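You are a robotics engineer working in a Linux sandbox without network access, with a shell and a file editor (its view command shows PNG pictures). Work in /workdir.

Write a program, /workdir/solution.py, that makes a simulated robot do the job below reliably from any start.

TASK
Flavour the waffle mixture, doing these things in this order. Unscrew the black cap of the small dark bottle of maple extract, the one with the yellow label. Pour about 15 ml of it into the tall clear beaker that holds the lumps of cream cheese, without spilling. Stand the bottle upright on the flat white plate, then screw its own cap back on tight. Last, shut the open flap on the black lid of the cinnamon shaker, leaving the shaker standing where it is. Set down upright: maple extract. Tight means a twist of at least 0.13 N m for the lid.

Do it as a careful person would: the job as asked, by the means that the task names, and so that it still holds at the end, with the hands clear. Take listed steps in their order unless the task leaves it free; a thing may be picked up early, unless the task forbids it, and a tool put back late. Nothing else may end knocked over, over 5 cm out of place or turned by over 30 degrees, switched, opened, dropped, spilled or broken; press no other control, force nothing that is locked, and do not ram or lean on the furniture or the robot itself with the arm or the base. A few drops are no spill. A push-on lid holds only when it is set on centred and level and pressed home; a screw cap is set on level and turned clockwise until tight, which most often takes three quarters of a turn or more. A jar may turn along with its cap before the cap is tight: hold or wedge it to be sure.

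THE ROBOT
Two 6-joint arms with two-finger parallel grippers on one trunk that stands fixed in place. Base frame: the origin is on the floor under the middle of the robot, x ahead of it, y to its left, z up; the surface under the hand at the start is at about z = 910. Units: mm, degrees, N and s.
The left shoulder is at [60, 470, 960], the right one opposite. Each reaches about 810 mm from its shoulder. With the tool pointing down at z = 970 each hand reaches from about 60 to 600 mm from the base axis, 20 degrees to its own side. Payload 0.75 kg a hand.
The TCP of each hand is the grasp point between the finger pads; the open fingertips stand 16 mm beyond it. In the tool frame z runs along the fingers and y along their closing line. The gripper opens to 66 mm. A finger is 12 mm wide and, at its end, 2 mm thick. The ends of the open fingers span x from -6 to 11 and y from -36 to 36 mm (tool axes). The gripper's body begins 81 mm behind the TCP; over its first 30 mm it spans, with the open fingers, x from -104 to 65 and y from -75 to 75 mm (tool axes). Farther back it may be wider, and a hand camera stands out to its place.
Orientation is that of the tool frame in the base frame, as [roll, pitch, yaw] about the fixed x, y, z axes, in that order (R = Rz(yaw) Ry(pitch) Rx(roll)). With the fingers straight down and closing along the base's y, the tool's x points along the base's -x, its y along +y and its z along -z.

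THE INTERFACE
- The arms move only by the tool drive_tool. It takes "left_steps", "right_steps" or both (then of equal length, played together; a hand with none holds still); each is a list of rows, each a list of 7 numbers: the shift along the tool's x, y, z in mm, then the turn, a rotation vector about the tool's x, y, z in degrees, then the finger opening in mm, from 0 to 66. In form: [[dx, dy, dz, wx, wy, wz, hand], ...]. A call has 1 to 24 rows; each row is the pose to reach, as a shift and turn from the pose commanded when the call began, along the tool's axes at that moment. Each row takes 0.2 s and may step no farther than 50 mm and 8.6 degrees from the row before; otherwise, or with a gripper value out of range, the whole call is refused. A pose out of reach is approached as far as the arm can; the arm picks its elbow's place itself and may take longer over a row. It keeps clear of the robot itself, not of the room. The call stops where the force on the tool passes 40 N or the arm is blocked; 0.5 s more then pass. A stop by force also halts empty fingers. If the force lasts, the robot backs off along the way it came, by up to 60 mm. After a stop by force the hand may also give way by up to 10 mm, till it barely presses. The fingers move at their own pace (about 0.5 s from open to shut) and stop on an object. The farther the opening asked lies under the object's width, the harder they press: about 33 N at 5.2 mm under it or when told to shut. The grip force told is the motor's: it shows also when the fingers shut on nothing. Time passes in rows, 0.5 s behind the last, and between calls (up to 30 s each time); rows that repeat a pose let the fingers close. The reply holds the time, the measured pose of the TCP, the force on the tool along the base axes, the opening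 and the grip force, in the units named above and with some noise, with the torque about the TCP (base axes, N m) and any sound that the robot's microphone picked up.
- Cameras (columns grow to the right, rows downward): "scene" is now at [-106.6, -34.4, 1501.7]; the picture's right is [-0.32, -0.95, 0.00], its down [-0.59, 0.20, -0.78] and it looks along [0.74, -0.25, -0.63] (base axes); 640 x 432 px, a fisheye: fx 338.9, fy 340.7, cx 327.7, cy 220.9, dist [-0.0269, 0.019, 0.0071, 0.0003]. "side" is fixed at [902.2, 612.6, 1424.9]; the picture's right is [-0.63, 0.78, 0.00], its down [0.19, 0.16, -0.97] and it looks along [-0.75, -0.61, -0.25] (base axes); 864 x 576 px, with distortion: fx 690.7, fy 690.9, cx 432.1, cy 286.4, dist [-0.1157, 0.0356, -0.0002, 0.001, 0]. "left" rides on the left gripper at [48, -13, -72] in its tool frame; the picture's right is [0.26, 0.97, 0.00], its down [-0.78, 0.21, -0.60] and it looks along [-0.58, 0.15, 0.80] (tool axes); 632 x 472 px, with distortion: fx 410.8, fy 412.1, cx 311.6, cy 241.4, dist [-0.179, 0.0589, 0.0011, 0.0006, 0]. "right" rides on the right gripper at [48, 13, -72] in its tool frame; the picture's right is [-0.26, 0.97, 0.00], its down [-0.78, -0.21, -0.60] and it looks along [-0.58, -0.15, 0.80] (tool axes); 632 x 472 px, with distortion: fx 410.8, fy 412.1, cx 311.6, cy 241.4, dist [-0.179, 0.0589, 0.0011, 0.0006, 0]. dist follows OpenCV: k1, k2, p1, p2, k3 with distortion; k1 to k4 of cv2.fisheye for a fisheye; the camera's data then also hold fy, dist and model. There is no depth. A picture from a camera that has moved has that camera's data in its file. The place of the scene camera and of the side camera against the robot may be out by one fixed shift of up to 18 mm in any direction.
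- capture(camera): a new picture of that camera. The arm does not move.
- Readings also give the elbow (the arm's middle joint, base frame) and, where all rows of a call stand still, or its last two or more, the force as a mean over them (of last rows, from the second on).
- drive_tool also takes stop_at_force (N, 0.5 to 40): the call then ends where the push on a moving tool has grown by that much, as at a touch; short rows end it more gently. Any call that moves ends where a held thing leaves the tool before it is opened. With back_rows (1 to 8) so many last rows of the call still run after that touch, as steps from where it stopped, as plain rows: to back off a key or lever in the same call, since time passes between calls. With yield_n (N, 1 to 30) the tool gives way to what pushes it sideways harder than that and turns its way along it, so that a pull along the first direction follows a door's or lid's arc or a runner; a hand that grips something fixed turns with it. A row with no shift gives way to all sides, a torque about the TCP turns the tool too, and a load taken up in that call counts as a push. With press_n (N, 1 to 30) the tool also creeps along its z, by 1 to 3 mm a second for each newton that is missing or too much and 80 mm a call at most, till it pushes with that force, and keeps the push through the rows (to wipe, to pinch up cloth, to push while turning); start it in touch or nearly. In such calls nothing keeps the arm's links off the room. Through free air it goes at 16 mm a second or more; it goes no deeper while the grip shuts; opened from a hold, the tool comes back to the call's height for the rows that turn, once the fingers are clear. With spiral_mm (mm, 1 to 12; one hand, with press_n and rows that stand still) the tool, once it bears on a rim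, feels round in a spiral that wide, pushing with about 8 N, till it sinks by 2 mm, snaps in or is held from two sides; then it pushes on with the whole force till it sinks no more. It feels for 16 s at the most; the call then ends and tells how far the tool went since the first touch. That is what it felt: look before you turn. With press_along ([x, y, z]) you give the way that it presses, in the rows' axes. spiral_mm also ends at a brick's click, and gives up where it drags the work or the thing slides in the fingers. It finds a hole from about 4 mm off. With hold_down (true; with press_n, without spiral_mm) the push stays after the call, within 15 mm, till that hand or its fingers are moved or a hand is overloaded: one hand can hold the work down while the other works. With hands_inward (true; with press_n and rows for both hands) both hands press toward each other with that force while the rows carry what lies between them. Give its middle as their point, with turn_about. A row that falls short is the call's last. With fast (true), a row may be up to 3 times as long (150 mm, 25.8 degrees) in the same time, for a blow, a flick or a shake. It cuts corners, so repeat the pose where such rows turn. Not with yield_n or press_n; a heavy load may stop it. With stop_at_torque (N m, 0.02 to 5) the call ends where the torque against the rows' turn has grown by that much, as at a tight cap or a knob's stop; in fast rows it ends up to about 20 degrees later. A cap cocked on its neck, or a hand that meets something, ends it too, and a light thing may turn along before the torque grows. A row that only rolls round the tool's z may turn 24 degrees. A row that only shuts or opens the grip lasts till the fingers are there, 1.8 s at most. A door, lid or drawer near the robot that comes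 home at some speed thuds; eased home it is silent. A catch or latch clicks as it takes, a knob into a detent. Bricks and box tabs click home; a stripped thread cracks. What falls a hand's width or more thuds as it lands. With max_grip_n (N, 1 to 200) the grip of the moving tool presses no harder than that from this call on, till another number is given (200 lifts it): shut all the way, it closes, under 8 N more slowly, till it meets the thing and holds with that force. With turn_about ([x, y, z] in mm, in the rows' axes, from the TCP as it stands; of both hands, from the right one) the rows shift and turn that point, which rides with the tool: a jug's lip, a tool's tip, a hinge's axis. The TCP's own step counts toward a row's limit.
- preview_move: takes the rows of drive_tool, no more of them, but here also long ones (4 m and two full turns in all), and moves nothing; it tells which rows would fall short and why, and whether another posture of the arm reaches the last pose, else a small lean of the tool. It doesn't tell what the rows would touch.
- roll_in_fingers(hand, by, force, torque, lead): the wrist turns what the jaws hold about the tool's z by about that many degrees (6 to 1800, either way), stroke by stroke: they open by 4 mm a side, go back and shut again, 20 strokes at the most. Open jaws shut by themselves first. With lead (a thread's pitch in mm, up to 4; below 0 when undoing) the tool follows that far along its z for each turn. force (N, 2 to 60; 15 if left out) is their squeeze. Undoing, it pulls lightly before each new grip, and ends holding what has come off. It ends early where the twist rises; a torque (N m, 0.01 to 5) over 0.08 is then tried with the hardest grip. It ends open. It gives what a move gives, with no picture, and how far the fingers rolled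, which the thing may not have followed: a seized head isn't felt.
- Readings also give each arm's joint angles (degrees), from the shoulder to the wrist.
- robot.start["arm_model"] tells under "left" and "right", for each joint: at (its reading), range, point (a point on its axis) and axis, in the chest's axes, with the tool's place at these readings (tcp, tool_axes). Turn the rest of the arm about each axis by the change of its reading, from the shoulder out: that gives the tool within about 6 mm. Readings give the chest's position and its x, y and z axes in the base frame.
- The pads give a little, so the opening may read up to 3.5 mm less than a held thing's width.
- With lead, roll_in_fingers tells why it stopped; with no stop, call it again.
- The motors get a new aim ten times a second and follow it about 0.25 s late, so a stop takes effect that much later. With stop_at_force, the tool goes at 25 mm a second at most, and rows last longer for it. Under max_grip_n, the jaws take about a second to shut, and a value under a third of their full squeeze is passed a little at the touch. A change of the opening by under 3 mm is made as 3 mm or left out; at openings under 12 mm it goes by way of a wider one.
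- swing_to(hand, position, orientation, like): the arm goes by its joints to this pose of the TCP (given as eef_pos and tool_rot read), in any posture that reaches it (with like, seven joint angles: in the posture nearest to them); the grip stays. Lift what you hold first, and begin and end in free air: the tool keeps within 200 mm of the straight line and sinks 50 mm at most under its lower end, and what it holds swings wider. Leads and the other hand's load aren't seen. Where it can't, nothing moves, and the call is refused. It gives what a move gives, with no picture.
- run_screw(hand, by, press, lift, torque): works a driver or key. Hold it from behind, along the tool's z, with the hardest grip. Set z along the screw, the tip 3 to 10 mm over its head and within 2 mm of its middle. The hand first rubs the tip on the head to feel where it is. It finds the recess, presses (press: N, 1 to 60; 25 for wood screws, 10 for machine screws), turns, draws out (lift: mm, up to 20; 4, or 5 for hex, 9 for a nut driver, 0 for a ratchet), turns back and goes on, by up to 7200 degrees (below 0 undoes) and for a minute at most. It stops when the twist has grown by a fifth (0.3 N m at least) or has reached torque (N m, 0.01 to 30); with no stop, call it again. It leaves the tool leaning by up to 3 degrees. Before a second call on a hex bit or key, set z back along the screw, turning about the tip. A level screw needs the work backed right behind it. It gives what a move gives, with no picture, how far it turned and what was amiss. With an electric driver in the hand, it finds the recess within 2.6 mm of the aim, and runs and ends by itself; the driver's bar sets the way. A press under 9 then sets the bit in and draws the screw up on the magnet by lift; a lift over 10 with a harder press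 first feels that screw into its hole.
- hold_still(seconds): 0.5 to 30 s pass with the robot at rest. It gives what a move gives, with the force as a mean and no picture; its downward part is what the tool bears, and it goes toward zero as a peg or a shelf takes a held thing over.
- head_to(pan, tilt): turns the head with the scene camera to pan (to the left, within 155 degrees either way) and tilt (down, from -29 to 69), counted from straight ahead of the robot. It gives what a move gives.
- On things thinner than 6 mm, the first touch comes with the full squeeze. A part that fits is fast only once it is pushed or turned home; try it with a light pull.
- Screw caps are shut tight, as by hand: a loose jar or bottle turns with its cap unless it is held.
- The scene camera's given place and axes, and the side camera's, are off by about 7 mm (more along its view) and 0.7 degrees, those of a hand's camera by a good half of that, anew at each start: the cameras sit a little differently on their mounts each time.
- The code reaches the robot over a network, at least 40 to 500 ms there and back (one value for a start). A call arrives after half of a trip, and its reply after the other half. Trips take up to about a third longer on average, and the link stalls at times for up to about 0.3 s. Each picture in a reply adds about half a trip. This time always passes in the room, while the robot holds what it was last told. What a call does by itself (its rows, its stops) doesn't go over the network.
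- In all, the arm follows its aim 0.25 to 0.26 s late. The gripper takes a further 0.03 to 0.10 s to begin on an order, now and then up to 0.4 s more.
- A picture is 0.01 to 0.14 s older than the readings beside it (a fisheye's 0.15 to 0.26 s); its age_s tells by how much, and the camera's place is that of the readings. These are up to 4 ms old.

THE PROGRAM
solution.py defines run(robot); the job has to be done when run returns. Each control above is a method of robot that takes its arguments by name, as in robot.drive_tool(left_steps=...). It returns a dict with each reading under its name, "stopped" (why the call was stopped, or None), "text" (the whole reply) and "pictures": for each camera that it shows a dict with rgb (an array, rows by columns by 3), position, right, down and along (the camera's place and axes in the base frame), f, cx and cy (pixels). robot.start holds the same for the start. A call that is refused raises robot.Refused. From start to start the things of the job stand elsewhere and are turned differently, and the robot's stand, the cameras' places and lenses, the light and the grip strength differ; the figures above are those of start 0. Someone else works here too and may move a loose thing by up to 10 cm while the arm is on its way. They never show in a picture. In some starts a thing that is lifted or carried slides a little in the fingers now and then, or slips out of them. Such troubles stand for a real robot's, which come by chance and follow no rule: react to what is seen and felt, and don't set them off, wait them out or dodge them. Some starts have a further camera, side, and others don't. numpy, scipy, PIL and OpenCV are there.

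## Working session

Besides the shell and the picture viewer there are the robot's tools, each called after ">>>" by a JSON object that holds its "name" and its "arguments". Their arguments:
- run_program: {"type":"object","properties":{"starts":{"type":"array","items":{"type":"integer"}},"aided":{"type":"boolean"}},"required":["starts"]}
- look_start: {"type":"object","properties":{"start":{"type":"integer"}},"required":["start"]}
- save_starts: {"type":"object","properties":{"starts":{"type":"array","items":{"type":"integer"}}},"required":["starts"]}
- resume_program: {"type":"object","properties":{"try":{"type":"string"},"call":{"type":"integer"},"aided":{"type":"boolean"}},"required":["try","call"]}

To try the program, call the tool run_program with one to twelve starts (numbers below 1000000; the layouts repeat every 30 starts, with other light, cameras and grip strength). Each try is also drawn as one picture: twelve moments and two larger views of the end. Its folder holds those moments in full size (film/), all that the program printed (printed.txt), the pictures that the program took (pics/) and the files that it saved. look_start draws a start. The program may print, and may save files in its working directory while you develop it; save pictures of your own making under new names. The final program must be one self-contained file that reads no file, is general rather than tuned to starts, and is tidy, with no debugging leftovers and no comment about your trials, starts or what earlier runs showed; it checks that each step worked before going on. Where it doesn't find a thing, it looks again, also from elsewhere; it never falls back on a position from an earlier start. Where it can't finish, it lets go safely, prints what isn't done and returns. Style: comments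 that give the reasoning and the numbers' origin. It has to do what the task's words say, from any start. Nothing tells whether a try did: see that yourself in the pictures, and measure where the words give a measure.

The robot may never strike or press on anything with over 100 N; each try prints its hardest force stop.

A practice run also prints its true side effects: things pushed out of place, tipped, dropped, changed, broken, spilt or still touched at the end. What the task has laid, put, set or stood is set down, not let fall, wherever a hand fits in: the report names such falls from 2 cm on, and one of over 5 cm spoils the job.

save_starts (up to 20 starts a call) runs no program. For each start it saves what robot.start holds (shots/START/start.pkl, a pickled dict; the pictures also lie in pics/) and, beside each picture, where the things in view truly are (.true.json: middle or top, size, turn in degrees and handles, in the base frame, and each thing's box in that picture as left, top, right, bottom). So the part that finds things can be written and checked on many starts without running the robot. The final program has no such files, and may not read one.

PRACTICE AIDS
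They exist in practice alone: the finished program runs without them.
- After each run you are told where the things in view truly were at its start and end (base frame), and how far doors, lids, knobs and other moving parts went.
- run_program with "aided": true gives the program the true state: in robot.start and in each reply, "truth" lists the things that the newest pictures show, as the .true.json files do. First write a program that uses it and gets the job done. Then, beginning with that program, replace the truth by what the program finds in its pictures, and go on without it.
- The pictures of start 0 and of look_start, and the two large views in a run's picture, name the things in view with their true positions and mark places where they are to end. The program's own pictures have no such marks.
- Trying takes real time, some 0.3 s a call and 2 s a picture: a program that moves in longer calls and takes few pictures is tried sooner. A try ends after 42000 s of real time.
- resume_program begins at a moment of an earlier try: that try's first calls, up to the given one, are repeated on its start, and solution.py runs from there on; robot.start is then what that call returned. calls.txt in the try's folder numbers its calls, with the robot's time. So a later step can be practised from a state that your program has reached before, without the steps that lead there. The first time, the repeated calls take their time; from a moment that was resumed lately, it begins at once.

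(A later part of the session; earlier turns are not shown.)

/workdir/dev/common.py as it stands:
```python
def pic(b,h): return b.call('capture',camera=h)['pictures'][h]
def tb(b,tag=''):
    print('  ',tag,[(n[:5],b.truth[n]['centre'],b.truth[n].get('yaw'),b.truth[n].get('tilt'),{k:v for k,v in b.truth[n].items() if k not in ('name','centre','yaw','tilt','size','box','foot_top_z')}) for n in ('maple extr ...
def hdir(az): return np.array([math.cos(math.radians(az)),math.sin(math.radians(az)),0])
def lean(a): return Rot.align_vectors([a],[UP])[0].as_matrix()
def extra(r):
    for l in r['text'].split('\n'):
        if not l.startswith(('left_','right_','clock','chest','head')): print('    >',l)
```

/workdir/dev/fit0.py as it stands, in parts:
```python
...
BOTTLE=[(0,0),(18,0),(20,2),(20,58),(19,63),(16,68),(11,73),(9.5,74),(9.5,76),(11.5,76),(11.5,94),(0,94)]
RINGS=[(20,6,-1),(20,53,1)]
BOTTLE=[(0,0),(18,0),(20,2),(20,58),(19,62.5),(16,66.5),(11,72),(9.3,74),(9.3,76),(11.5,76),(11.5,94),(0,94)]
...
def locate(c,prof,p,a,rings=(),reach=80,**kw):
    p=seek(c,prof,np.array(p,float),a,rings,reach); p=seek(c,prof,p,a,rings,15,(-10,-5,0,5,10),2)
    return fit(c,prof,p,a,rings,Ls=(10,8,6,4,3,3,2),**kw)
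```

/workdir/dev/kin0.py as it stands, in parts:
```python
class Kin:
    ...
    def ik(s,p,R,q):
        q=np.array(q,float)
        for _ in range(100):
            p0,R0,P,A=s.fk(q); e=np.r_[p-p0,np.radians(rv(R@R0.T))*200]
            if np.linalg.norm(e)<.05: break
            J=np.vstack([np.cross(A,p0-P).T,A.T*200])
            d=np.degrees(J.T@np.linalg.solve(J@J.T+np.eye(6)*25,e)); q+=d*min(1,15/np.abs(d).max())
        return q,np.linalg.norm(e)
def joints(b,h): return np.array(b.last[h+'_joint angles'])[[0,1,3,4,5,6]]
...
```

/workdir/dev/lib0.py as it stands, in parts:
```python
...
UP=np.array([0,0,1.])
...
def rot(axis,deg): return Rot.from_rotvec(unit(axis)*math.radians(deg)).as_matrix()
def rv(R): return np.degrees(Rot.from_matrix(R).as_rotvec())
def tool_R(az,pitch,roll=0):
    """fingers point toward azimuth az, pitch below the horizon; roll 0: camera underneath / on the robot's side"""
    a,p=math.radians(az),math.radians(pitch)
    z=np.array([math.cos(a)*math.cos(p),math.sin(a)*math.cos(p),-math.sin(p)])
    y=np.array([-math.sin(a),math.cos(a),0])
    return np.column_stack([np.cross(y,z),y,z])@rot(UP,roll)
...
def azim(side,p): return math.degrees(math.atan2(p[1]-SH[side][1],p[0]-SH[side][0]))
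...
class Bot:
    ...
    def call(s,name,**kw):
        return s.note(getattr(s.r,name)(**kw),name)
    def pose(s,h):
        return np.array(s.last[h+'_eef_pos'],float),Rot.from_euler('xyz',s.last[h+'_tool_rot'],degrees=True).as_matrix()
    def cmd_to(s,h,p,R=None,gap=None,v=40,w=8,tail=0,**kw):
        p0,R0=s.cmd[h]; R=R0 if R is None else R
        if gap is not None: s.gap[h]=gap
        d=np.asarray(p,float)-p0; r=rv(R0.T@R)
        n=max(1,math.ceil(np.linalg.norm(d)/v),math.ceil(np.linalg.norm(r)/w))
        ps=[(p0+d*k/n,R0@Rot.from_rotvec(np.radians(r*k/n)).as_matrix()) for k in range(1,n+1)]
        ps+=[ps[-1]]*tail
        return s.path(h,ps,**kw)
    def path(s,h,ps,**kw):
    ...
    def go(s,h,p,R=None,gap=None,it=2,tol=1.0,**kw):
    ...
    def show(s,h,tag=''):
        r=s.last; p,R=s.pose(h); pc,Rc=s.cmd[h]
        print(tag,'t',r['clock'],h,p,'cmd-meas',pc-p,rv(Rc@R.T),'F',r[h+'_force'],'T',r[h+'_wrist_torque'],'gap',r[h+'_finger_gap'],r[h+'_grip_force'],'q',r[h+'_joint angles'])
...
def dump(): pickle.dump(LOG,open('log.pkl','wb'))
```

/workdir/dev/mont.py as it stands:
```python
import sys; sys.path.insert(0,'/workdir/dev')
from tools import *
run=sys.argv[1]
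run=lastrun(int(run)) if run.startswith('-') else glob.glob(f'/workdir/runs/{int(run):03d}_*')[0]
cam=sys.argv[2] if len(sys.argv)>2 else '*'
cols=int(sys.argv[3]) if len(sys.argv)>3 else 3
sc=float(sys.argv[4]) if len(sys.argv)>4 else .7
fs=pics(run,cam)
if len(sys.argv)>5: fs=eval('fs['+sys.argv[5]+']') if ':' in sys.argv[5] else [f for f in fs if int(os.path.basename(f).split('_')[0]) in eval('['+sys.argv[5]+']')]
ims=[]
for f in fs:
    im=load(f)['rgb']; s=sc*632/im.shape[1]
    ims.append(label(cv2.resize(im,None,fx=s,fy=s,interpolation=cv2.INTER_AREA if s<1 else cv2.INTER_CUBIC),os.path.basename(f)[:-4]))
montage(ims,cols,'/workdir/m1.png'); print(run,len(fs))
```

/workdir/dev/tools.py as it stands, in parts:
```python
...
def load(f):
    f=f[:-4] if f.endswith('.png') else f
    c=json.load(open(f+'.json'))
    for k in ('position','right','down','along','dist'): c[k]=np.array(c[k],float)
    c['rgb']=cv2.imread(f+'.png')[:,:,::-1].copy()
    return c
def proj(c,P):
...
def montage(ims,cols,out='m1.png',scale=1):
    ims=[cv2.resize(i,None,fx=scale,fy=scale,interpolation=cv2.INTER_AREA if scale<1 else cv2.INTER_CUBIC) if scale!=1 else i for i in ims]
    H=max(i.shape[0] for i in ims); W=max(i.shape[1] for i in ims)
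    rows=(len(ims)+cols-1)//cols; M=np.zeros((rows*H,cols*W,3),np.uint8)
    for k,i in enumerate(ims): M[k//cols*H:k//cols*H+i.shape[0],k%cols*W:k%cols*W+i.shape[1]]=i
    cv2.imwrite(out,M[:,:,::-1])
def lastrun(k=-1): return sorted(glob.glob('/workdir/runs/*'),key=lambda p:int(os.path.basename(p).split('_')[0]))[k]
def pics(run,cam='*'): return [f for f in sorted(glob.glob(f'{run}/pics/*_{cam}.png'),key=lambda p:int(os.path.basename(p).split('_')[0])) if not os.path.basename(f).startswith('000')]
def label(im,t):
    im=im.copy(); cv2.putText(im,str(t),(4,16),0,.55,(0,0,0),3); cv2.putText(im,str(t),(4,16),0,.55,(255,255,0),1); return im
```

View /workdir/m1.png

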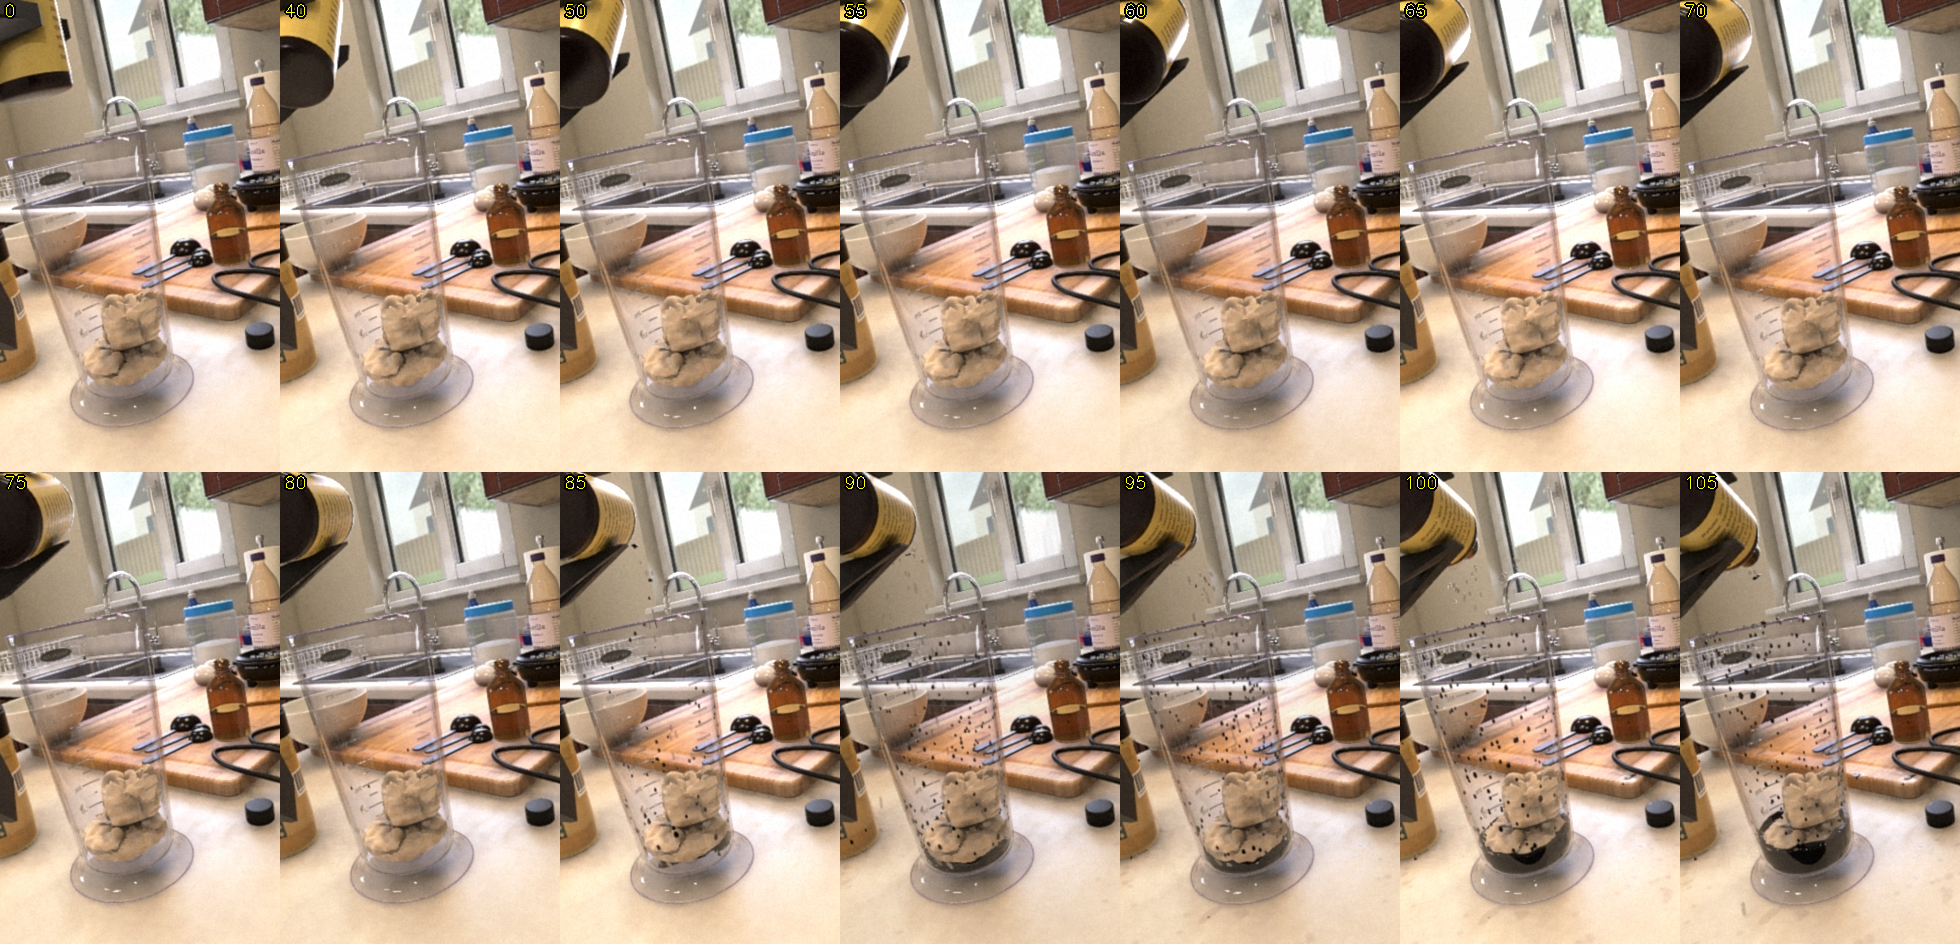

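```bash
cd /workdir; python3 -c "
import sys; sys.path.insert(0,'dev')
from tools import *
fs=pics(lastrun(),'right')
ims=[label(cv2.resize(load(f)['rgb'][::-1,::-1][270:450,220:400],None,fx=2.6,fy=2.6,interpolation=cv2.INTER_CUBIC),a) for f,a in zip(fs[-6:],(80,85,90,95,100,105))]
c=load(pics(lastrun(),'side')[-1]); u,v=proj(c,[424,46,1040])[0].astype(int); ims.append(cv2.resize(c['rgb'][v-117:v+117,u-117:u+117],None,fx=2,fy=2,interpolation=cv2.INTER_CUBIC))
ims.append(load(pics(lastrun(),'left')[-1])['rgb'][:468,100:568])
montage(ims,4)
import pickle
L=pickle.load(open(lastrun()+'/log.pkl','rb'))
print(set(k for w,r in L for k in r))
"
```

```text
{'left_eef_pos', 'stopped', 'left_wrist_torque', "right joints allow a turn about the tool's z of", 'left_force', 'truth', 'head pan, tilt', 'right_wrist_torque', 'right_force', 'left_joint angles', 'chest axes', 'arm_model', 'right_tool_rot', 'right_elbow', "left joints allow a turn about the tool's z of", 'pictures', 'clock', 'taken', 'left_tool_rot', 'left_elbow', 'text', 'right_eef_pos', 'right_joint angles', 'right_grip_force', 'left_finger_gap', 'left_grip_force', 'right_finger_gap', 'right_mean force', 'chest position', 'left_mean force'}
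```

View /workdir/m1.png

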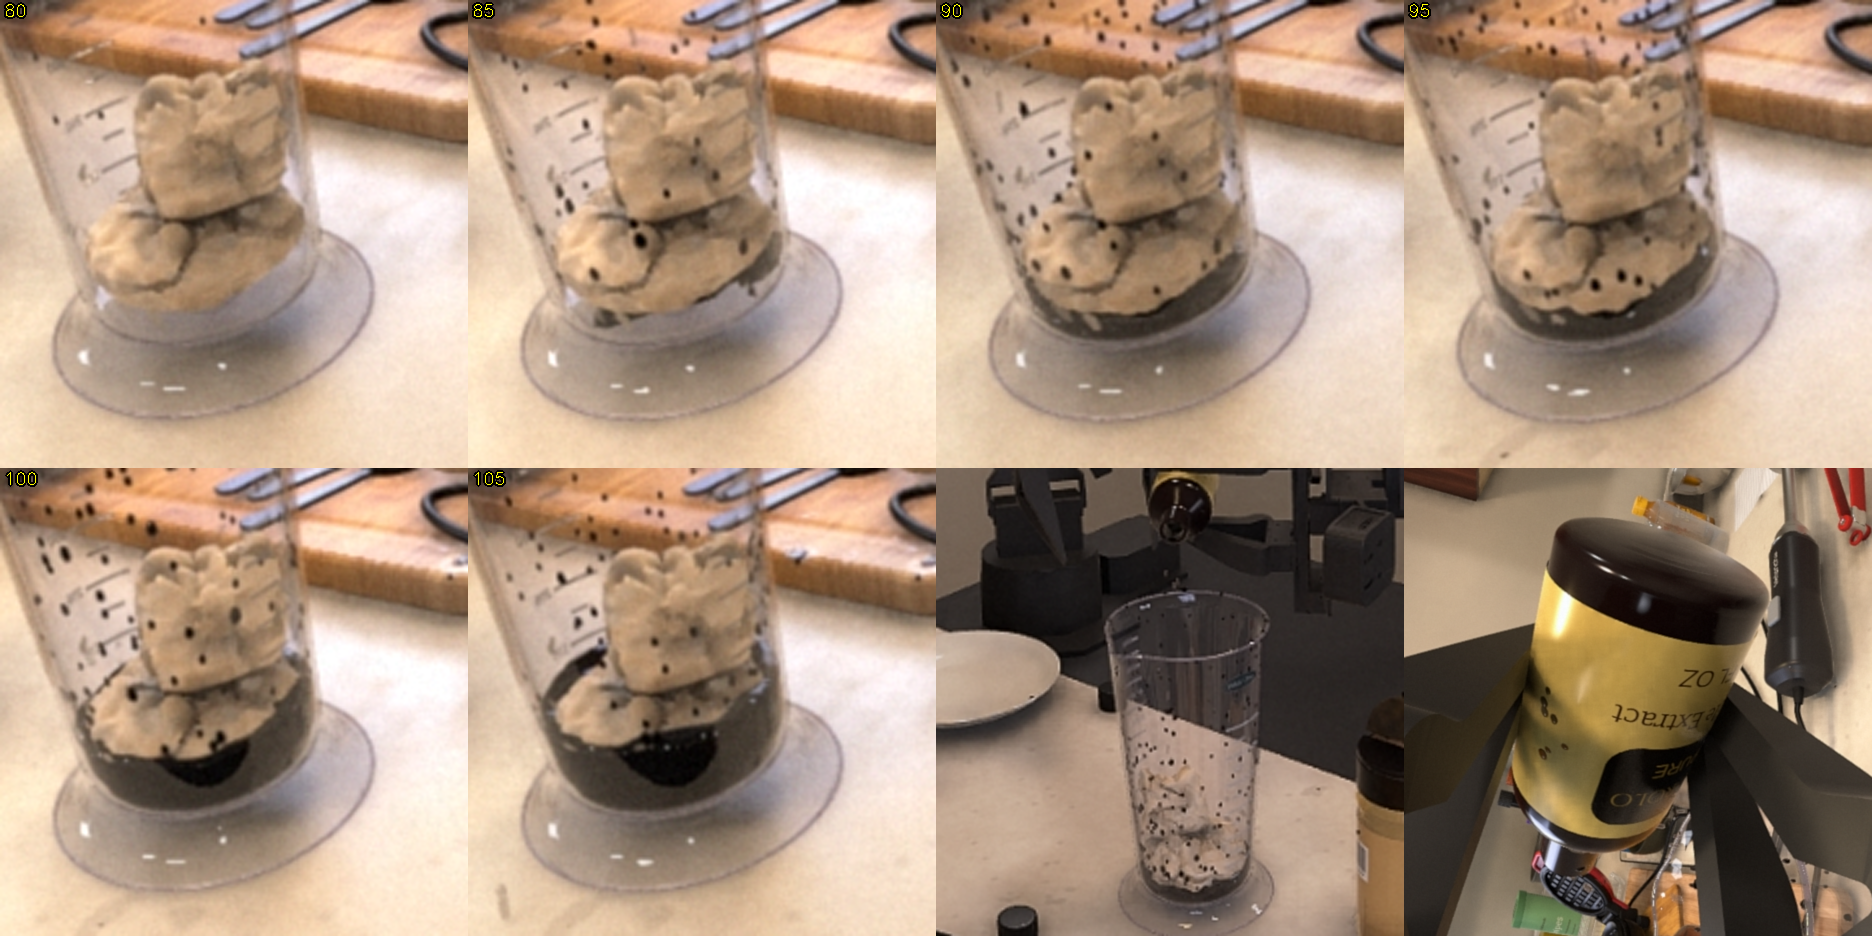

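```bash
cd /workdir; cat > dev/e5.py <<'E'
def run(robot):
    b=Bot(robot); b.gap={'left':0,'right':66}
    h='left'
    p,R=b.cmd[h]; 
    b.cmd_to(h,p+[-90,-30,0]); b.cmd_to(h,b.cmd[h][0]-UP*110)
    Rc=b.cmd[h][1]
    b.cmd_to(h,b.cmd[h][0],Rc@rot(UP,-75),w=6)
    for ang in (90,105,130,165):
        r=b.cmd_to(h,b.cmd[h][0],Rc@rot(UP,-ang),w=3,tail=10); pic(b,'right')
    b.call('hold_still',seconds=8); pic(b,'right'); b.call('capture',camera='side'); tb(b)
E
cat dev/lib0.py dev/fit0.py dev/kin0.py dev/common.py dev/e5.py > solution.py
```

```text
(no output)
```

>>> {"name": "resume_program", "arguments": {"try": "009_start5", "call": 73, "aided": true}}

```text
start 5: the program ran to its end; ended at 139 s after 14 calls; force stops 0; side effects: extract tipped; spilled 43 ml or g; extract is still touched; something was spilt; picture: runs/010_start5/film.png
truly, at the start (base frame, mm): maple extract bottle middle [349.0, -127.0, 955.0], turned -50.0 degrees; mixing beaker middle [424.0, 46.0, 1005.0], turned -7.0 degrees; side plate middle [327.0, -289.0, 920.0], turned -146.0 degrees; cinnamon shaker flap middle [379.0, 180.0, 1055.0], turned to 88.0 degrees (shut 0.0, open 110.0); tongs middle [514.0, -431.0, 925.0], turned -90.0 degrees; cinnamon shaker cap middle [380.0, 180.0, 1029.0], turned -90.0 degrees; cereal bowl middle [564.0, 377.0, 962.0], turned -90.0 degrees; cinnamon shaker middle [380.0, 180.0, 972.0], turned -90.0 degrees; lid middle [349.0, -127.0, 995.0], turned -50.0 degrees; stick blender middle [575.0, -341.0, 940.0], turned -90.0 degrees; blender button middle [575.0, -232.0, 969.0], slid to -0.0 (shut 0.0, open 3.0)
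truly, at the end (base frame, mm): maple extract bottle middle [281.0, -27.0, 1040.0], turned 64.0 degrees; mixing beaker middle [424.0, 46.0, 1005.0], turned -7.0 degrees; side plate middle [327.0, -289.0, 920.0], turned -146.0 degrees; cinnamon shaker flap middle [379.0, 180.0, 1055.0], turned to 88.0 degrees (shut 0.0, open 110.0); lid middle [266.0, -170.0, 919.0], turned -48.0 degrees; cream cheese slice middle [422.0, 31.0, 971.0]; cream cheese lump middle [420.0, 46.0, 939.0]; cinnamon shaker cap middle [380.0, 180.0, 1029.0], turned -90.0 degrees; cinnamon shaker middle [380.0, 180.0, 972.0], turned -90.0 degrees; sweetener bottle cap middle [518.0, -15.0, 917.0], turned -90.0 degrees; blender button middle [575.0, -232.0, 969.0], slid to -0.0 (shut 0.0, open 3.0); stick blender middle [575.0, -341.0, 940.0], turned -90.0 degrees; teaspoon measure middle [595.0, 137.0, 935.0], turned 166.0 degrees; cutlery drawer middle [446.0, 165.0, 758.0], slid to 0.0 (shut 0.0, open 360.0); left gadget drawer middle [447.0, -293.0, 758.0], slid to 0.0 (shut 0.0, open 360.0); tongs middle [514.0, -431.0, 925.0], turned -90.0 degrees
truly, parts that move: cinnamon shaker flap turns from 0 (shut) to 110 (open) degrees: 88 at the start, 88 to 88 on the way, 88 at the end; blender button slides from 0 (shut) to 3 (open) mm: -0 at the start, -0 to -0 on the way, -0 at the end; cutlery drawer slides from 0 (shut) to 360 (open) mm: 0 at the start, 0 to 0 on the way, 0 at the end; left gadget drawer slides from 0 (shut) to 360 (open) mm: 0 at the start, 0 to 0 on the way, 0 at the end
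    [('maple', [281.0, -27.0, 1040.0], 64.0, 163, {}), ('lid', [266.0, -170.0, 919.0], -48.0, 0, {})]
```

```bash
cd /workdir; python3 dev/mont.py -1 '*' 3 .7 -6:
```

```text
/workdir/runs/010_start5 6
```

View /workdir/m1.png

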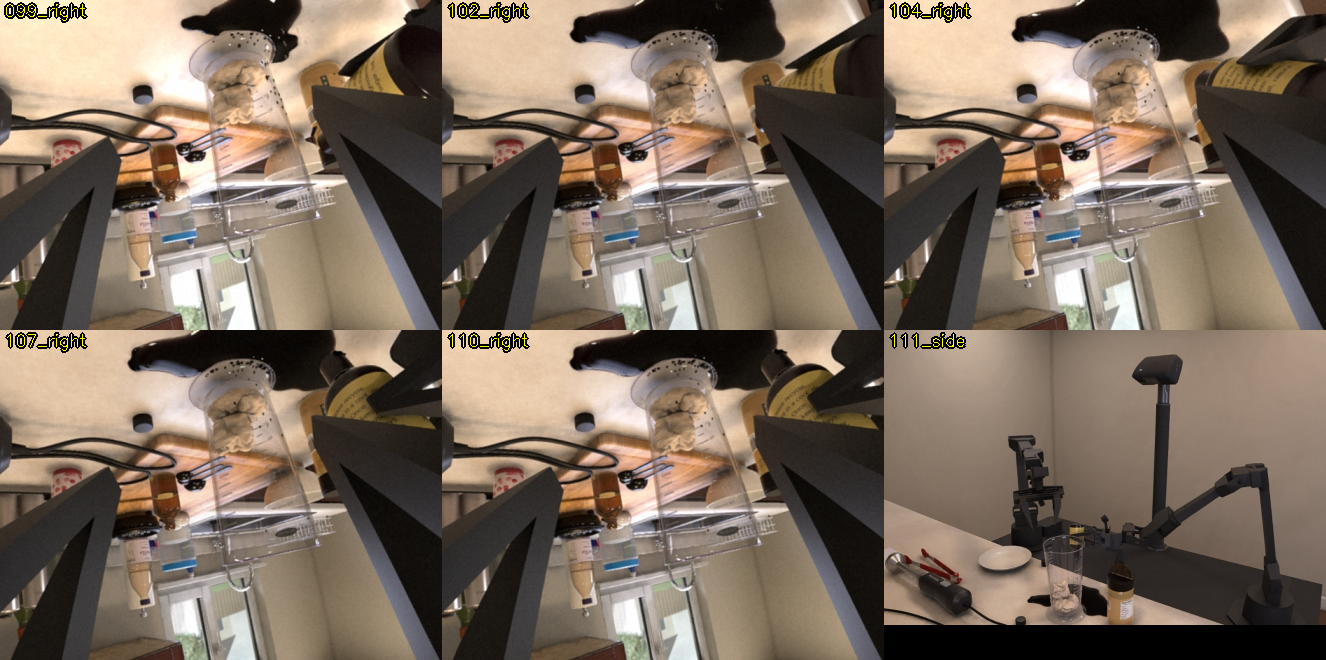

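```bash
cd /workdir; cat >> dev/common.py <<'E'
def rel(b,cam='scene'):
    b.call('capture',camera=cam); B,L=b.truth['maple extract bottle'],b.truth['lid']
    return 'rel %d bottle %s yaw %d tilt %d plate %s %d'%((L['yaw']-B['yaw']+180)%360-180,B['centre'],B['yaw'],B['tilt'],b.truth['side plate']['centre'][:2],b.truth['side plate']['yaw'])
E
cat > dev/e6.py <<'E'
def run(robot):
    b=Bot(robot); b.gap={'left':0,'right':0}
    h='right'
    # calibrate torque against angle
    b.cmd_to(h,b.cmd[h][0],b.cmd[h][1]@rot(UP,20),w=3)
    for k in range(14):
        r=b.cmd_to(h,b.cmd[h][0],b.cmd[h][1]@rot(UP,4),w=2,tail=1); print(r['right_joint angles'][6],r['right_wrist_torque'][2],r['left_wrist_torque'][2],rv(b.cmd[h][1]@b.pose(h)[1].T)[2].round(1),rel(b)[:8])
    b.cmd_to(h,b.cmd[h][0],b.cmd[h][1]@rot(UP,-80),w=6); print(rel(b))
    h='left'; b.cmd_to(h,b.cmd[h][0],gap=66,tail=2); b.cmd_to(h,b.cmd[h][0]-b.cmd[h][1][:,2]*90)
    h='right'; P=np.array([327,-289,1040.]); R=tool_R(azim(h,P),90)@rot(UP,-120)
    b.go(h,P,R,it=1); print(rel(b))
    P[2]=1020; b.go(h,P,R,it=1); print(rel(b)); b.show(h)
    r=b.cmd_to(h,b.cmd[h][0],tail=8,press_n=5); print(rel(b)); b.show(h); extra(r); pic(b,h)
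    for k in range(4):
        r=b.cmd_to(h,b.cmd[h][0],b.cmd[h][1]@rot(UP,25),w=4,press_n=10 if k<2 else 25); print(rel(b)); b.show(h)
    dump()
E
cat dev/lib0.py dev/fit0.py dev/kin0.py dev/common.py dev/e6.py > solution.py
```

```text
(no output)
```

>>> {"name": "resume_program", "arguments": {"try": "008_start5", "call": 33, "aided": true}}

```text
start 5: the program crashed; ended at 93 s after 34 calls; force stops 0; side effects: extract/cap is still touched; picture: runs/011_start5/film.png
truly, at the start (base frame, mm): maple extract bottle middle [349.0, -127.0, 955.0], turned -50.0 degrees; mixing beaker middle [424.0, 46.0, 1005.0], turned -7.0 degrees; side plate middle [327.0, -289.0, 920.0], turned -146.0 degrees; cinnamon shaker flap middle [379.0, 180.0, 1055.0], turned to 88.0 degrees (shut 0.0, open 110.0); tongs middle [514.0, -431.0, 925.0], turned -90.0 degrees; cinnamon shaker cap middle [380.0, 180.0, 1029.0], turned -90.0 degrees; cereal bowl middle [564.0, 377.0, 962.0], turned -90.0 degrees; cinnamon shaker middle [380.0, 180.0, 972.0], turned -90.0 degrees; lid middle [349.0, -127.0, 995.0], turned -50.0 degrees; stick blender middle [575.0, -341.0, 940.0], turned -90.0 degrees; blender button middle [575.0, -232.0, 969.0], slid to -0.0 (shut 0.0, open 3.0)
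truly, at the end (base frame, mm): maple extract bottle middle [282.0, -183.0, 1006.0], turned 69.0 degrees; mixing beaker middle [424.0, 46.0, 1005.0], turned -7.0 degrees; side plate middle [327.0, -289.0, 920.0], turned -146.0 degrees; cinnamon shaker flap middle [379.0, 180.0, 1055.0], turned to 88.0 degrees (shut 0.0, open 110.0); lid middle [284.0, -183.0, 1047.0], turned 144.0 degrees; cream cheese slice middle [422.0, 31.0, 971.0]; cream cheese lump middle [420.0, 46.0, 939.0]; cinnamon shaker cap middle [380.0, 180.0, 1029.0], turned -90.0 degrees; cinnamon shaker middle [380.0, 180.0, 972.0], turned -90.0 degrees; blender button middle [575.0, -232.0, 969.0], slid to -0.0 (shut 0.0, open 3.0); sweetener bottle cap middle [518.0, -15.0, 917.0], turned -90.0 degrees; stick blender middle [575.0, -341.0, 940.0], turned -90.0 degrees; left gadget drawer middle [447.0, -293.0, 758.0], slid to 0.0 (shut 0.0, open 360.0); tongs middle [514.0, -431.0, 925.0], turned -90.0 degrees; cutlery drawer middle [446.0, 165.0, 758.0], slid to 0.0 (shut 0.0, open 360.0); teaspoon measure middle [595.0, 137.0, 935.0], turned 166.0 degrees
truly, parts that move: cinnamon shaker flap turns from 0 (shut) to 110 (open) degrees: 88 at the start, 88 to 88 on the way, 88 at the end; blender button slides from 0 (shut) to 3 (open) mm: -0 at the start, -0 to -0 on the way, -0 at the end; left gadget drawer slides from 0 (shut) to 360 (open) mm: 0 at the start, 0 to 0 on the way, 0 at the end; cutlery drawer slides from 0 (shut) to 360 (open) mm: 0 at the start, 0 to 0 on the way, 0 at the end
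123.4 0.05 0.02 -1.4 rel 36 b
127.7 0.08 0.06 -1.1 rel 32 b
131.8 0.07 0.04 -1.0 rel 28 b
135.6 0.11 -0.04 -1.2 rel 24 b
139.4 0.17 -0.02 -1.4 rel 20 b
143.5 0.23 -0.13 -1.3 rel 16 b
147.2 0.24 -0.16 -1.5 rel 13 b
151.3 0.27 -0.17 -1.5 rel 9 bo
154.9 0.28 -0.18 -1.8 rel 5 bo
158.7 0.27 -0.18 -2.0 rel 1 bo
162.1 0.48 -0.31 -2.7 rel -1 b
166.1 0.46 -0.31 -2.9 rel 0 bo
170.6 0.38 -0.33 -2.5 rel -1 b
174.3 0.3 -0.19 -2.8 rel 0 bo
rel 75 bottle [231.0, -55.0, 1034.0] yaw 165 tilt 2 plate [327.0, -289.0] -146
Traceback (most recent call last):
  File "solution.py", line 227, in run
    b.go(h,P,R,it=1); print(rel(b))
    ~~~~^^^^^^^^^^^^
  File "solution.py", line 57, in go
    r=s.cmd_to(h,p+(pc-pm),(Rc@Rm.T)@R,gap,**kw)
  File "solution.py", line 41, in cmd_to
    return s.path(h,ps,**kw)
           ~~~~~~^^^^^^^^^^^
  File "solution.py", line 49, in path
    assert 'out of reach' not in r['text'],r['text'][-500:]
           ^^^^^^^^^^^^^^^^^^^^^^^^^^^^^^^
AssertionError: , 0.29, 0.03]
right_finger_gap: 21.3
right_grip_force: 33.5
right_joint angles: [51.5, 2.5, 0.0, 88.1, 0.9, 90.2, 175.1]
right_elbow: [104.8, -413.1, 1256.9]
right hand out of reach, approached as far as the arm can: row 13 (row 13: joint 6 at its end (1 is at the shoulder); short by 4.0 mm and 4.0 degrees)
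right joints allow a turn about the tool's z of: [0.0, -350.0]
chest position: [0.1, -0.0, 960.2]
chest axes: [[1.0, 0.0, 0.0], [0.0, 1.0, 0.0], [0.0, 0.0, 1.0]]
head pan, tilt: [-19.0, 62.9]
```

```bash
cd /workdir; head -18 runs/011*/printed.txt | cut -c1-150
```

```text
123.4 0.05 0.02 -1.4 rel 36 b
127.7 0.08 0.06 -1.1 rel 32 b
131.8 0.07 0.04 -1.0 rel 28 b
135.6 0.11 -0.04 -1.2 rel 24 b
139.4 0.17 -0.02 -1.4 rel 20 b
143.5 0.23 -0.13 -1.3 rel 16 b
147.2 0.24 -0.16 -1.5 rel 13 b
151.3 0.27 -0.17 -1.5 rel 9 bo
154.9 0.28 -0.18 -1.8 rel 5 bo
158.7 0.27 -0.18 -2.0 rel 1 bo
162.1 0.48 -0.31 -2.7 rel -1 b
166.1 0.46 -0.31 -2.9 rel 0 bo
170.6 0.38 -0.33 -2.5 rel -1 b
174.3 0.3 -0.19 -2.8 rel 0 bo
rel 75 bottle [231.0, -55.0, 1034.0] yaw 165 tilt 2 plate [327.0, -289.0] -146
Traceback (most recent call last):
```

```bash
cd /workdir; tail -4 runs/011*/calls.txt; cat > dev/e6.py <<'E'
def run(robot):
    b=Bot(robot); b.gap={'left':66,'right':0}
    h='right'; P=np.array([327,-289,1040.]); R=tool_R(azim(h,P),90)@rot(UP,-60)
    b.go(h,P,R,it=1); print(rel(b))
    P[2]=1020; b.go(h,P,R,it=1); print(rel(b)); b.show(h)
    r=b.cmd_to(h,b.cmd[h][0],tail=8,press_n=5); print(rel(b)); b.show(h); extra(r); pic(b,h)
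    for k in range(6):
        r=b.cmd_to(h,b.cmd[h][0],b.cmd[h][1]@rot(UP,25),w=4,press_n=10 if k<3 else 25); print(rel(b)); b.show(h)
    dump()
E
cat dev/lib0.py dev/fit0.py dev/kin0.py dev/common.py dev/e6.py > solution.py
```

```text
64 86.1 s capture
65 88.0 s drive_tool
66 89.6 s drive_tool
67 93.1 s drive_tool
```

>>> {"name": "resume_program", "arguments": {"try": "011_start5", "call": 66, "aided": true}}

```text
start 5: the program ran to its end; ended at 120 s after 21 calls; force stops 0; side effects: extract/cap is still touched; picture: runs/012_start5/film.png
truly, at the start (base frame, mm): maple extract bottle middle [349.0, -127.0, 955.0], turned -50.0 degrees; mixing beaker middle [424.0, 46.0, 1005.0], turned -7.0 degrees; side plate middle [327.0, -289.0, 920.0], turned -146.0 degrees; cinnamon shaker flap middle [379.0, 180.0, 1055.0], turned to 88.0 degrees (shut 0.0, open 110.0); tongs middle [514.0, -431.0, 925.0], turned -90.0 degrees; cinnamon shaker cap middle [380.0, 180.0, 1029.0], turned -90.0 degrees; cereal bowl middle [564.0, 377.0, 962.0], turned -90.0 degrees; cinnamon shaker middle [380.0, 180.0, 972.0], turned -90.0 degrees; lid middle [349.0, -127.0, 995.0], turned -50.0 degrees; stick blender middle [575.0, -341.0, 940.0], turned -90.0 degrees; blender button middle [575.0, -232.0, 969.0], slid to -0.0 (shut 0.0, open 3.0)
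truly, at the end (base frame, mm): maple extract bottle middle [337.0, -291.0, 962.0], turned -160.0 degrees; mixing beaker middle [424.0, 46.0, 1005.0], turned -7.0 degrees; side plate middle [327.0, -289.0, 920.0], turned -146.0 degrees; cinnamon shaker flap middle [379.0, 180.0, 1055.0], turned to 88.0 degrees (shut 0.0, open 110.0); lid middle [335.0, -291.0, 1002.0], turned -145.0 degrees; cream cheese slice middle [422.0, 31.0, 971.0]; cream cheese lump middle [420.0, 46.0, 939.0]; cinnamon shaker cap middle [380.0, 180.0, 1029.0], turned -90.0 degrees; cinnamon shaker middle [380.0, 180.0, 972.0], turned -90.0 degrees; tongs middle [514.0, -431.0, 925.0], turned -90.0 degrees; blender button middle [575.0, -232.0, 969.0], slid to -0.0 (shut 0.0, open 3.0); stick blender middle [575.0, -341.0, 940.0], turned -90.0 degrees; left gadget drawer middle [447.0, -293.0, 758.0], slid to 0.0 (shut 0.0, open 360.0); sweetener bottle cap middle [518.0, -15.0, 917.0], turned -90.0 degrees; blender cord middle [695.0, -213.0, 931.0]; cutlery drawer middle [446.0, 165.0, 758.0], slid to 0.0 (shut 0.0, open 360.0)
truly, parts that move: cinnamon shaker flap turns from 0 (shut) to 110 (open) degrees: 88 at the start, 88 to 88 on the way, 88 at the end; blender button slides from 0 (shut) to 3 (open) mm: -0 at the start, -0 to -0 on the way, -0 at the end; cutlery drawer slides from 0 (shut) to 360 (open) mm: 0 at the start, 0 to 0 on the way, 0 at the end; left gadget drawer slides from 0 (shut) to 360 (open) mm: 0 at the start, 0 to 0 on the way, 0 at the end
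rel 75 bottle [325.0, -285.0, 992.0] yaw -73 tilt 3 plate [327.0, -289.0] -146
rel 75 bottle [323.0, -284.0, 973.0] yaw -73 tilt 3 plate [327.0, -289.0] -146
 t 97.7 right [ 326.  -289.4 1021.3] cmd-meas [-3.1 -0.4 -1.2] [-1.  -0.2 -0.5] F [6.3, 3.2, 4.9] T [-0.13, 0.38, 0.05] gap 21.3 32.9 q [34.2, -6.9, 0.0, 105.3, -0.1, 81.1, -60.1]
rel 75 bottle [322.0, -284.0, 962.0] yaw -73 tilt 3 plate [327.0, -289.0] -146
 t 101.2 right [ 325.5 -289.3 1010.3] cmd-meas [-2.6 -0.5  9.8] [-1.3  0.4 -0.5] F [5.8, 2.8, 16.6] T [-0.48, 0.65, -0.01] gap 21.3 33.6 q [34.3, -7.0, 0.0, 107.5, -0.1, 78.4, -60.0]
    > right joints allow a turn about the tool's z of: [230.0, -110.0]
rel 62 bottle [325.0, -283.0, 962.0] yaw -85 tilt 3 plate [327.0, -289.0] -146
 t 104.7 right [ 326.2 -287.9 1010. ] cmd-meas [-3.3 -1.9 10.1] [-1.7  1.1 -0.9] F [6.2, 3.7, 20.2] T [-0.37, 0.56, 0.06] gap 21.3 33.4 q [34.4, -7.3, 0.0, 107.9, -0.1, 77.5, -35.3]
rel 40 bottle [326.0, -283.0, 962.0] yaw -88 tilt 3 plate [327.0, -289.0] -146
 t 107.8 right [ 325.8 -287.3 1009.8] cmd-meas [-2.9 -2.5 10.3] [-2.   1.  -0.5] F [4.1, 3.1, 19.2] T [-0.29, 0.51, 0.07] gap 21.3 33.4 q [34.4, -7.3, 0.0, 108.0, 0.1, 77.4, -10.0]
rel 24 bottle [328.0, -283.0, 963.0] yaw -97 tilt 3 plate [327.0, -289.0] -146
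 t 110.7 right [ 326.6 -286.5 1009.7] cmd-meas [-3.7 -3.3 10.4] [-2.2  1.4 -0.8] F [3.0, 3.7, 17.4] T [0.04, 0.13, 0.08] gap 21.3 33.4 q [34.5, -7.4, 0.0, 108.1, 0.1, 76.9, 14.8]
rel 17 bottle [333.0, -282.0, 962.0] yaw -112 tilt 2 plate [327.0, -289.0] -146
 t 113.7 right [ 329.8 -283.8 1008.8] cmd-meas [-6.9 -6.  11.3] [-3.3  3.  -1.5] F [8.2, 7.9, 34.0] T [-0.33, 0.29, 0.13] gap 21.6 32.7 q [34.5, -7.8, 0.0, 108.8, 0.2, 74.7, 39.2]
rel 15 bottle [336.0, -286.0, 962.0] yaw -135 tilt 2 plate [327.0, -289.0] -146
 t 116.6 right [ 332.3 -285.  1008.8] cmd-meas [-9.4 -4.8 11.3] [-3.2  3.6 -1.2] F [7.2, 4.2, 30.6] T [-0.13, 0.06, 0.17] gap 21.6 32.9 q [34.3, -7.9, 0.0, 108.9, -0.2, 74.2, 64.3]
rel 15 bottle [337.0, -291.0, 962.0] yaw -160 tilt 2 plate [327.0, -289.0] -146
 t 119.6 right [ 333.9 -288.  1008.7] cmd-meas [-11.   -1.8  11.4] [-2.9  3.9 -1. ] F [7.4, 0.0, 27.4] T [0.22, -0.33, 0.11] gap 21.6 33.3 q [34.0, -8.0, 0.0, 109.0, -0.7, 74.0, 89.4]
```

```bash
cd /workdir; head -6 runs/012*/printed.txt | cut -c1-190; tail -20 runs/012*/calls.txt | tr '\n' ';'
```

```text
rel 75 bottle [325.0, -285.0, 992.0] yaw -73 tilt 3 plate [327.0, -289.0] -146
rel 75 bottle [323.0, -284.0, 973.0] yaw -73 tilt 3 plate [327.0, -289.0] -146
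 t 97.7 right [ 326.  -289.4 1021.3] cmd-meas [-3.1 -0.4 -1.2] [-1.  -0.2 -0.5] F [6.3, 3.2, 4.9] T [-0.13, 0.38, 0.05] gap 21.3 32.9 q [34.2, -6.9, 0.0, 105.3, -0.1, 81.1, -60.1]
rel 75 bottle [322.0, -284.0, 962.0] yaw -73 tilt 3 plate [327.0, -289.0] -146
 t 101.2 right [ 325.5 -289.3 1010.3] cmd-meas [-2.6 -0.5  9.8] [-1.3  0.4 -0.5] F [5.8, 2.8, 16.6] T [-0.48, 0.65, -0.01] gap 21.3 33.6 q [34.3, -7.0, 0.0, 107.5, -0.1, 78.4, -60.0]
    > right joints allow a turn about the tool's z of: [230.0, -110.0]
68 94.8 s drive_tool;69 95.2 s capture;70 96.6 s drive_tool;71 97.7 s drive_tool;72 98.2 s capture;73 101.2 s drive_tool;74 101.6 s capture;75 102.2 s capture;76 104.7 s drive_tool;77 105.1 s capture;78 107.8 s drive_tool;79 108.2 s capture;80 110.7 s drive_tool;81 111.1 s capture;82 113.7 s drive_tool;83 114.1 s capture;84 116.6 s drive_tool;85 117.0 s capture;86 119.6 s drive_tool;87 120.1 s capture;
```

```bash
cd /workdir; cat >> dev/common.py <<'E'
import json
MODEL=None
def kin(b,h):
    return Kin(MODEL[h] if MODEL else b.r.start['arm_model'][h],np.array([0,0,960.]))
E
python3 -c "
import pickle
L=pickle.load(open('runs/006_start5/log.pkl','rb')); print('MODEL=',L[0][1]['arm_model'])" >> dev/common.py
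cat > dev/e7.py <<'E'
def run(robot):
    b=Bot(robot); b.gap={'left':66,'right':0}; print('arm_model' in robot.start)
    h='right'; K=kin(b,h)
    b.cmd_to(h,b.cmd[h][0],gap=50,tail=2)
    p=np.array([325,-289,917.]); R=tool_R(azim(h,p),90)@rot(UP,-60)
    for hh in (115,92):
        b.go(h,p+UP*hh,R,it=1) if hh>100 else None
        p,a,q,_=locate(pic(b,h),BOTTLE,p,UP,RINGS); print(p,a*57.3,q)
        b.go(h,p+a*92,lean(a)@R,it=2)
    b.show(h); b.cmd_to(h,b.cmd[h][0],gap=0,tail=2); print(rel(b))
    for k in range(6):
        r=b.cmd_to(h,b.cmd[h][0]-UP*(5 if k else 0),tail=2); q=joints(b,h); qc,_=K.ik(*b.cmd[h],q)
        print('dq',qc-q,'q',q,r['right_mean force'],r['right_wrist_torque'],b.pose(h)[0],rv(b.pose(h)[1]@R.T),rel(b)[:50])
        if r['right_force'][2]>30: break
    dump()
E
cat dev/lib0.py dev/fit0.py dev/kin0.py dev/common.py dev/e7.py > solution.py
```

```text
(no output)
```

>>> {"name": "resume_program", "arguments": {"try": "012_start5", "call": 75, "aided": true}}

```text
start 5: the program ran to its end; ended at 128 s after 22 calls; force stops 0; side effects: extract/cap is still touched; picture: runs/013_start5/film.png
truly, at the start (base frame, mm): maple extract bottle middle [349.0, -127.0, 955.0], turned -50.0 degrees; mixing beaker middle [424.0, 46.0, 1005.0], turned -7.0 degrees; side plate middle [327.0, -289.0, 920.0], turned -146.0 degrees; cinnamon shaker flap middle [379.0, 180.0, 1055.0], turned to 88.0 degrees (shut 0.0, open 110.0); tongs middle [514.0, -431.0, 925.0], turned -90.0 degrees; cinnamon shaker cap middle [380.0, 180.0, 1029.0], turned -90.0 degrees; cereal bowl middle [564.0, 377.0, 962.0], turned -90.0 degrees; cinnamon shaker middle [380.0, 180.0, 972.0], turned -90.0 degrees; lid middle [349.0, -127.0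, 995.0], turned -50.0 degrees; stick blender middle [575.0, -341.0, 940.0], turned -90.0 degrees; blender button middle [575.0, -232.0, 969.0], slid to -0.0 (shut 0.0, open 3.0)
truly, at the end (base frame, mm): maple extract bottle middle [324.0, -280.0, 962.0], turned -73.0 degrees; mixing beaker middle [424.0, 46.0, 1005.0], turned -7.0 degrees; side plate middle [327.0, -289.0, 920.0], turned -146.0 degrees; cinnamon shaker flap middle [379.0, 180.0, 1055.0], turned to 88.0 degrees (shut 0.0, open 110.0); lid middle [324.0, -280.0, 1003.0], turned 2.0 degrees; cream cheese slice middle [422.0, 31.0, 971.0]; cream cheese lump middle [420.0, 46.0, 939.0]; cinnamon shaker cap middle [380.0, 180.0, 1029.0], turned -90.0 degrees; cinnamon shaker middle [380.0, 180.0, 972.0], turned -90.0 degrees; tongs middle [514.0, -431.0, 925.0], turned -90.0 degrees; blender button middle [575.0, -232.0, 969.0], slid to -0.0 (shut 0.0, open 3.0); stick blender middle [575.0, -341.0, 940.0], turned -90.0 degrees; left gadget drawer middle [447.0, -293.0, 758.0], slid to 0.0 (shut 0.0, open 360.0); sweetener bottle cap middle [518.0, -15.0, 917.0], turned -90.0 degrees; cutlery drawer middle [446.0, 165.0, 758.0], slid to 0.0 (shut 0.0, open 360.0); blender cord middle [695.0, -213.0, 931.0]
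truly, parts that move: cinnamon shaker flap turns from 0 (shut) to 110 (open) degrees: 88 at the start, 88 to 88 on the way, 88 at the end; blender button slides from 0 (shut) to 3 (open) mm: -0 at the start, -0 to -0 on the way, -0 at the end; cutlery drawer slides from 0 (shut) to 360 (open) mm: 0 at the start, 0 to 0 on the way, 0 at the end; left gadget drawer slides from 0 (shut) to 360 (open) mm: 0 at the start, 0 to 0 on the way, 0 at the end
True
[ 328.2 -278.2  920.7] [-2.1 -4.2 57.1] 0.3480392156862745
[ 325.8 -287.8  922.4] [-1.4  1.4 57.3] 0.6323529411764706
 t 115.0 right [ 323.2 -286.  1014.3] cmd-meas [1.9 2.6 5.5] [ 0.1 -0.3  0.2] F [-8.5, -7.6, -6.2] T [0.21, -0.14, -0.02] gap 50.4 0.0 q [36.2, -6.5, 0.0, 106.3, -2.2, 80.1, -57.9]
rel 75 bottle [322.0, -282.0, 962.0] yaw -73 tilt 0 plate [327.0, -289.0] -146
dq [ 0.1 -0.  -1.  -0.   0.7 -0.2] q [ 36.4  -6.4 106.1  -2.3  80.1 -57.7] [-5.76, -5.17, 0.11] [0.07, -0.01, -0.01] [ 323.8 -285.4 1014.7] [-1.7 -1.4  0.1] rel 75 bottle [322.0, -282.0, 962.0] yaw -73 tilt 
dq [ 0.1  0.1 -0.2  0.1  0.  -0.1] q [ 36.4  -6.4 106.1  -2.4  79.8 -57.7] [2.2, 1.26, 12.58] [-0.19, 0.57, -0.04] [ 325.  -284.6 1014.5] [-1.6 -1.7  0.2] rel 75 bottle [323.0, -281.0, 962.0] yaw -73 tilt 
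dq [ 0.1  0.6  0.2  0.1 -0.3 -0.1] q [ 36.4  -6.7 106.5  -2.4  79.2 -57.7] [3.65, 2.35, 21.65] [-0.35, 0.81, 0.01] [ 325.1 -284.6 1014.4] [-1.2 -2.2  0.2] rel 75 bottle [323.0, -281.0, 962.0] yaw -73 tilt 
dq [ 0.1  1.2  0.6  0.1 -0.6 -0. ] q [ 36.4  -7.1 106.9  -2.4  78.5 -57.7] [2.41, 0.89, 29.49] [-0.34, 0.97, -0.02] [ 325.3 -284.5 1014.2] [-0.9 -2.7  0.2] rel 75 bottle [323.0, -281.0, 962.0] yaw -73 tilt 
dq [ 0.1  1.6  0.9  0.1 -0.6 -0. ] q [ 36.4  -7.3 107.3  -2.4  77.6 -57.7] [2.2, 1.26, 37.68] [-0.35, 0.86, 0.02] [ 326.4 -283.7 1014.1] [-0.3 -3.3  0.2] rel 75 bottle [324.0, -280.0, 962.0] yaw -73 tilt
```

```bash
cd /workdir; head -6 runs/013*/printed.txt | cut -c1-190; tail -20 runs/013*/calls.txt | tr '\n' ';'
```

```text
True
[ 328.2 -278.2  920.7] [-2.1 -4.2 57.1] 0.3480392156862745
[ 325.8 -287.8  922.4] [-1.4  1.4 57.3] 0.6323529411764706
 t 115.0 right [ 323.2 -286.  1014.3] cmd-meas [1.9 2.6 5.5] [ 0.1 -0.3  0.2] F [-8.5, -7.6, -6.2] T [0.21, -0.14, -0.02] gap 50.4 0.0 q [36.2, -6.5, 0.0, 106.3, -2.2, 80.1, -57.9]
rel 75 bottle [322.0, -282.0, 962.0] yaw -73 tilt 0 plate [327.0, -289.0] -146
dq [ 0.1 -0.  -1.  -0.   0.7 -0.2] q [ 36.4  -6.4 106.1  -2.3  80.1 -57.7] [-5.76, -5.17, 0.11] [0.07, -0.01, -0.01] [ 323.8 -285.4 1014.7] [-1.7 -1.4  0.1] rel 75 bottle [322.0, -282.0, 962
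78 107.2 s drive_tool;79 107.6 s capture;80 109.5 s drive_tool;81 110.6 s drive_tool;82 111.7 s drive_tool;83 112.1 s capture;84 113.8 s drive_tool;85 115.0 s drive_tool;86 116.7 s drive_tool;87 117.1 s capture;88 118.8 s drive_tool;89 119.2 s capture;90 121.0 s drive_tool;91 121.4 s capture;92 123.2 s drive_tool;93 123.6 s capture;94 125.3 s drive_tool;95 125.8 s capture;96 127.5 s drive_tool;97 127.9 s capture;
```

```bash
cd /workdir; python3 - <<'E'
import pickle
L=pickle.load(open('runs/013_start5/log.pkl','rb'))
print([t['tilt'] for w,r in L if w=='capture' for t in r['truth'] if t['name'].startswith('maple')])
E
cat > dev/e8.py <<'E'
def run(robot):
    b=Bot(robot); b.gap={'left':66,'right':0}
    h='right'; K=kin(b,h)
    for k in range(9):
        r=b.cmd_to(h,b.cmd[h][0],b.cmd[h][1]@rot(UP,24),w=6); 
        print(r['right_force'],r['right_wrist_torque'],b.pose(h)[0],b.pose(h)[1][:2,2]*57.3,rel(b)[:-28])
    dump()
E
cat dev/lib0.py dev/fit0.py dev/kin0.py dev/common.py dev/e8.py > solution.py
```

```text
[0, 0, 0, 0, 0, 0, 0, 1]
```

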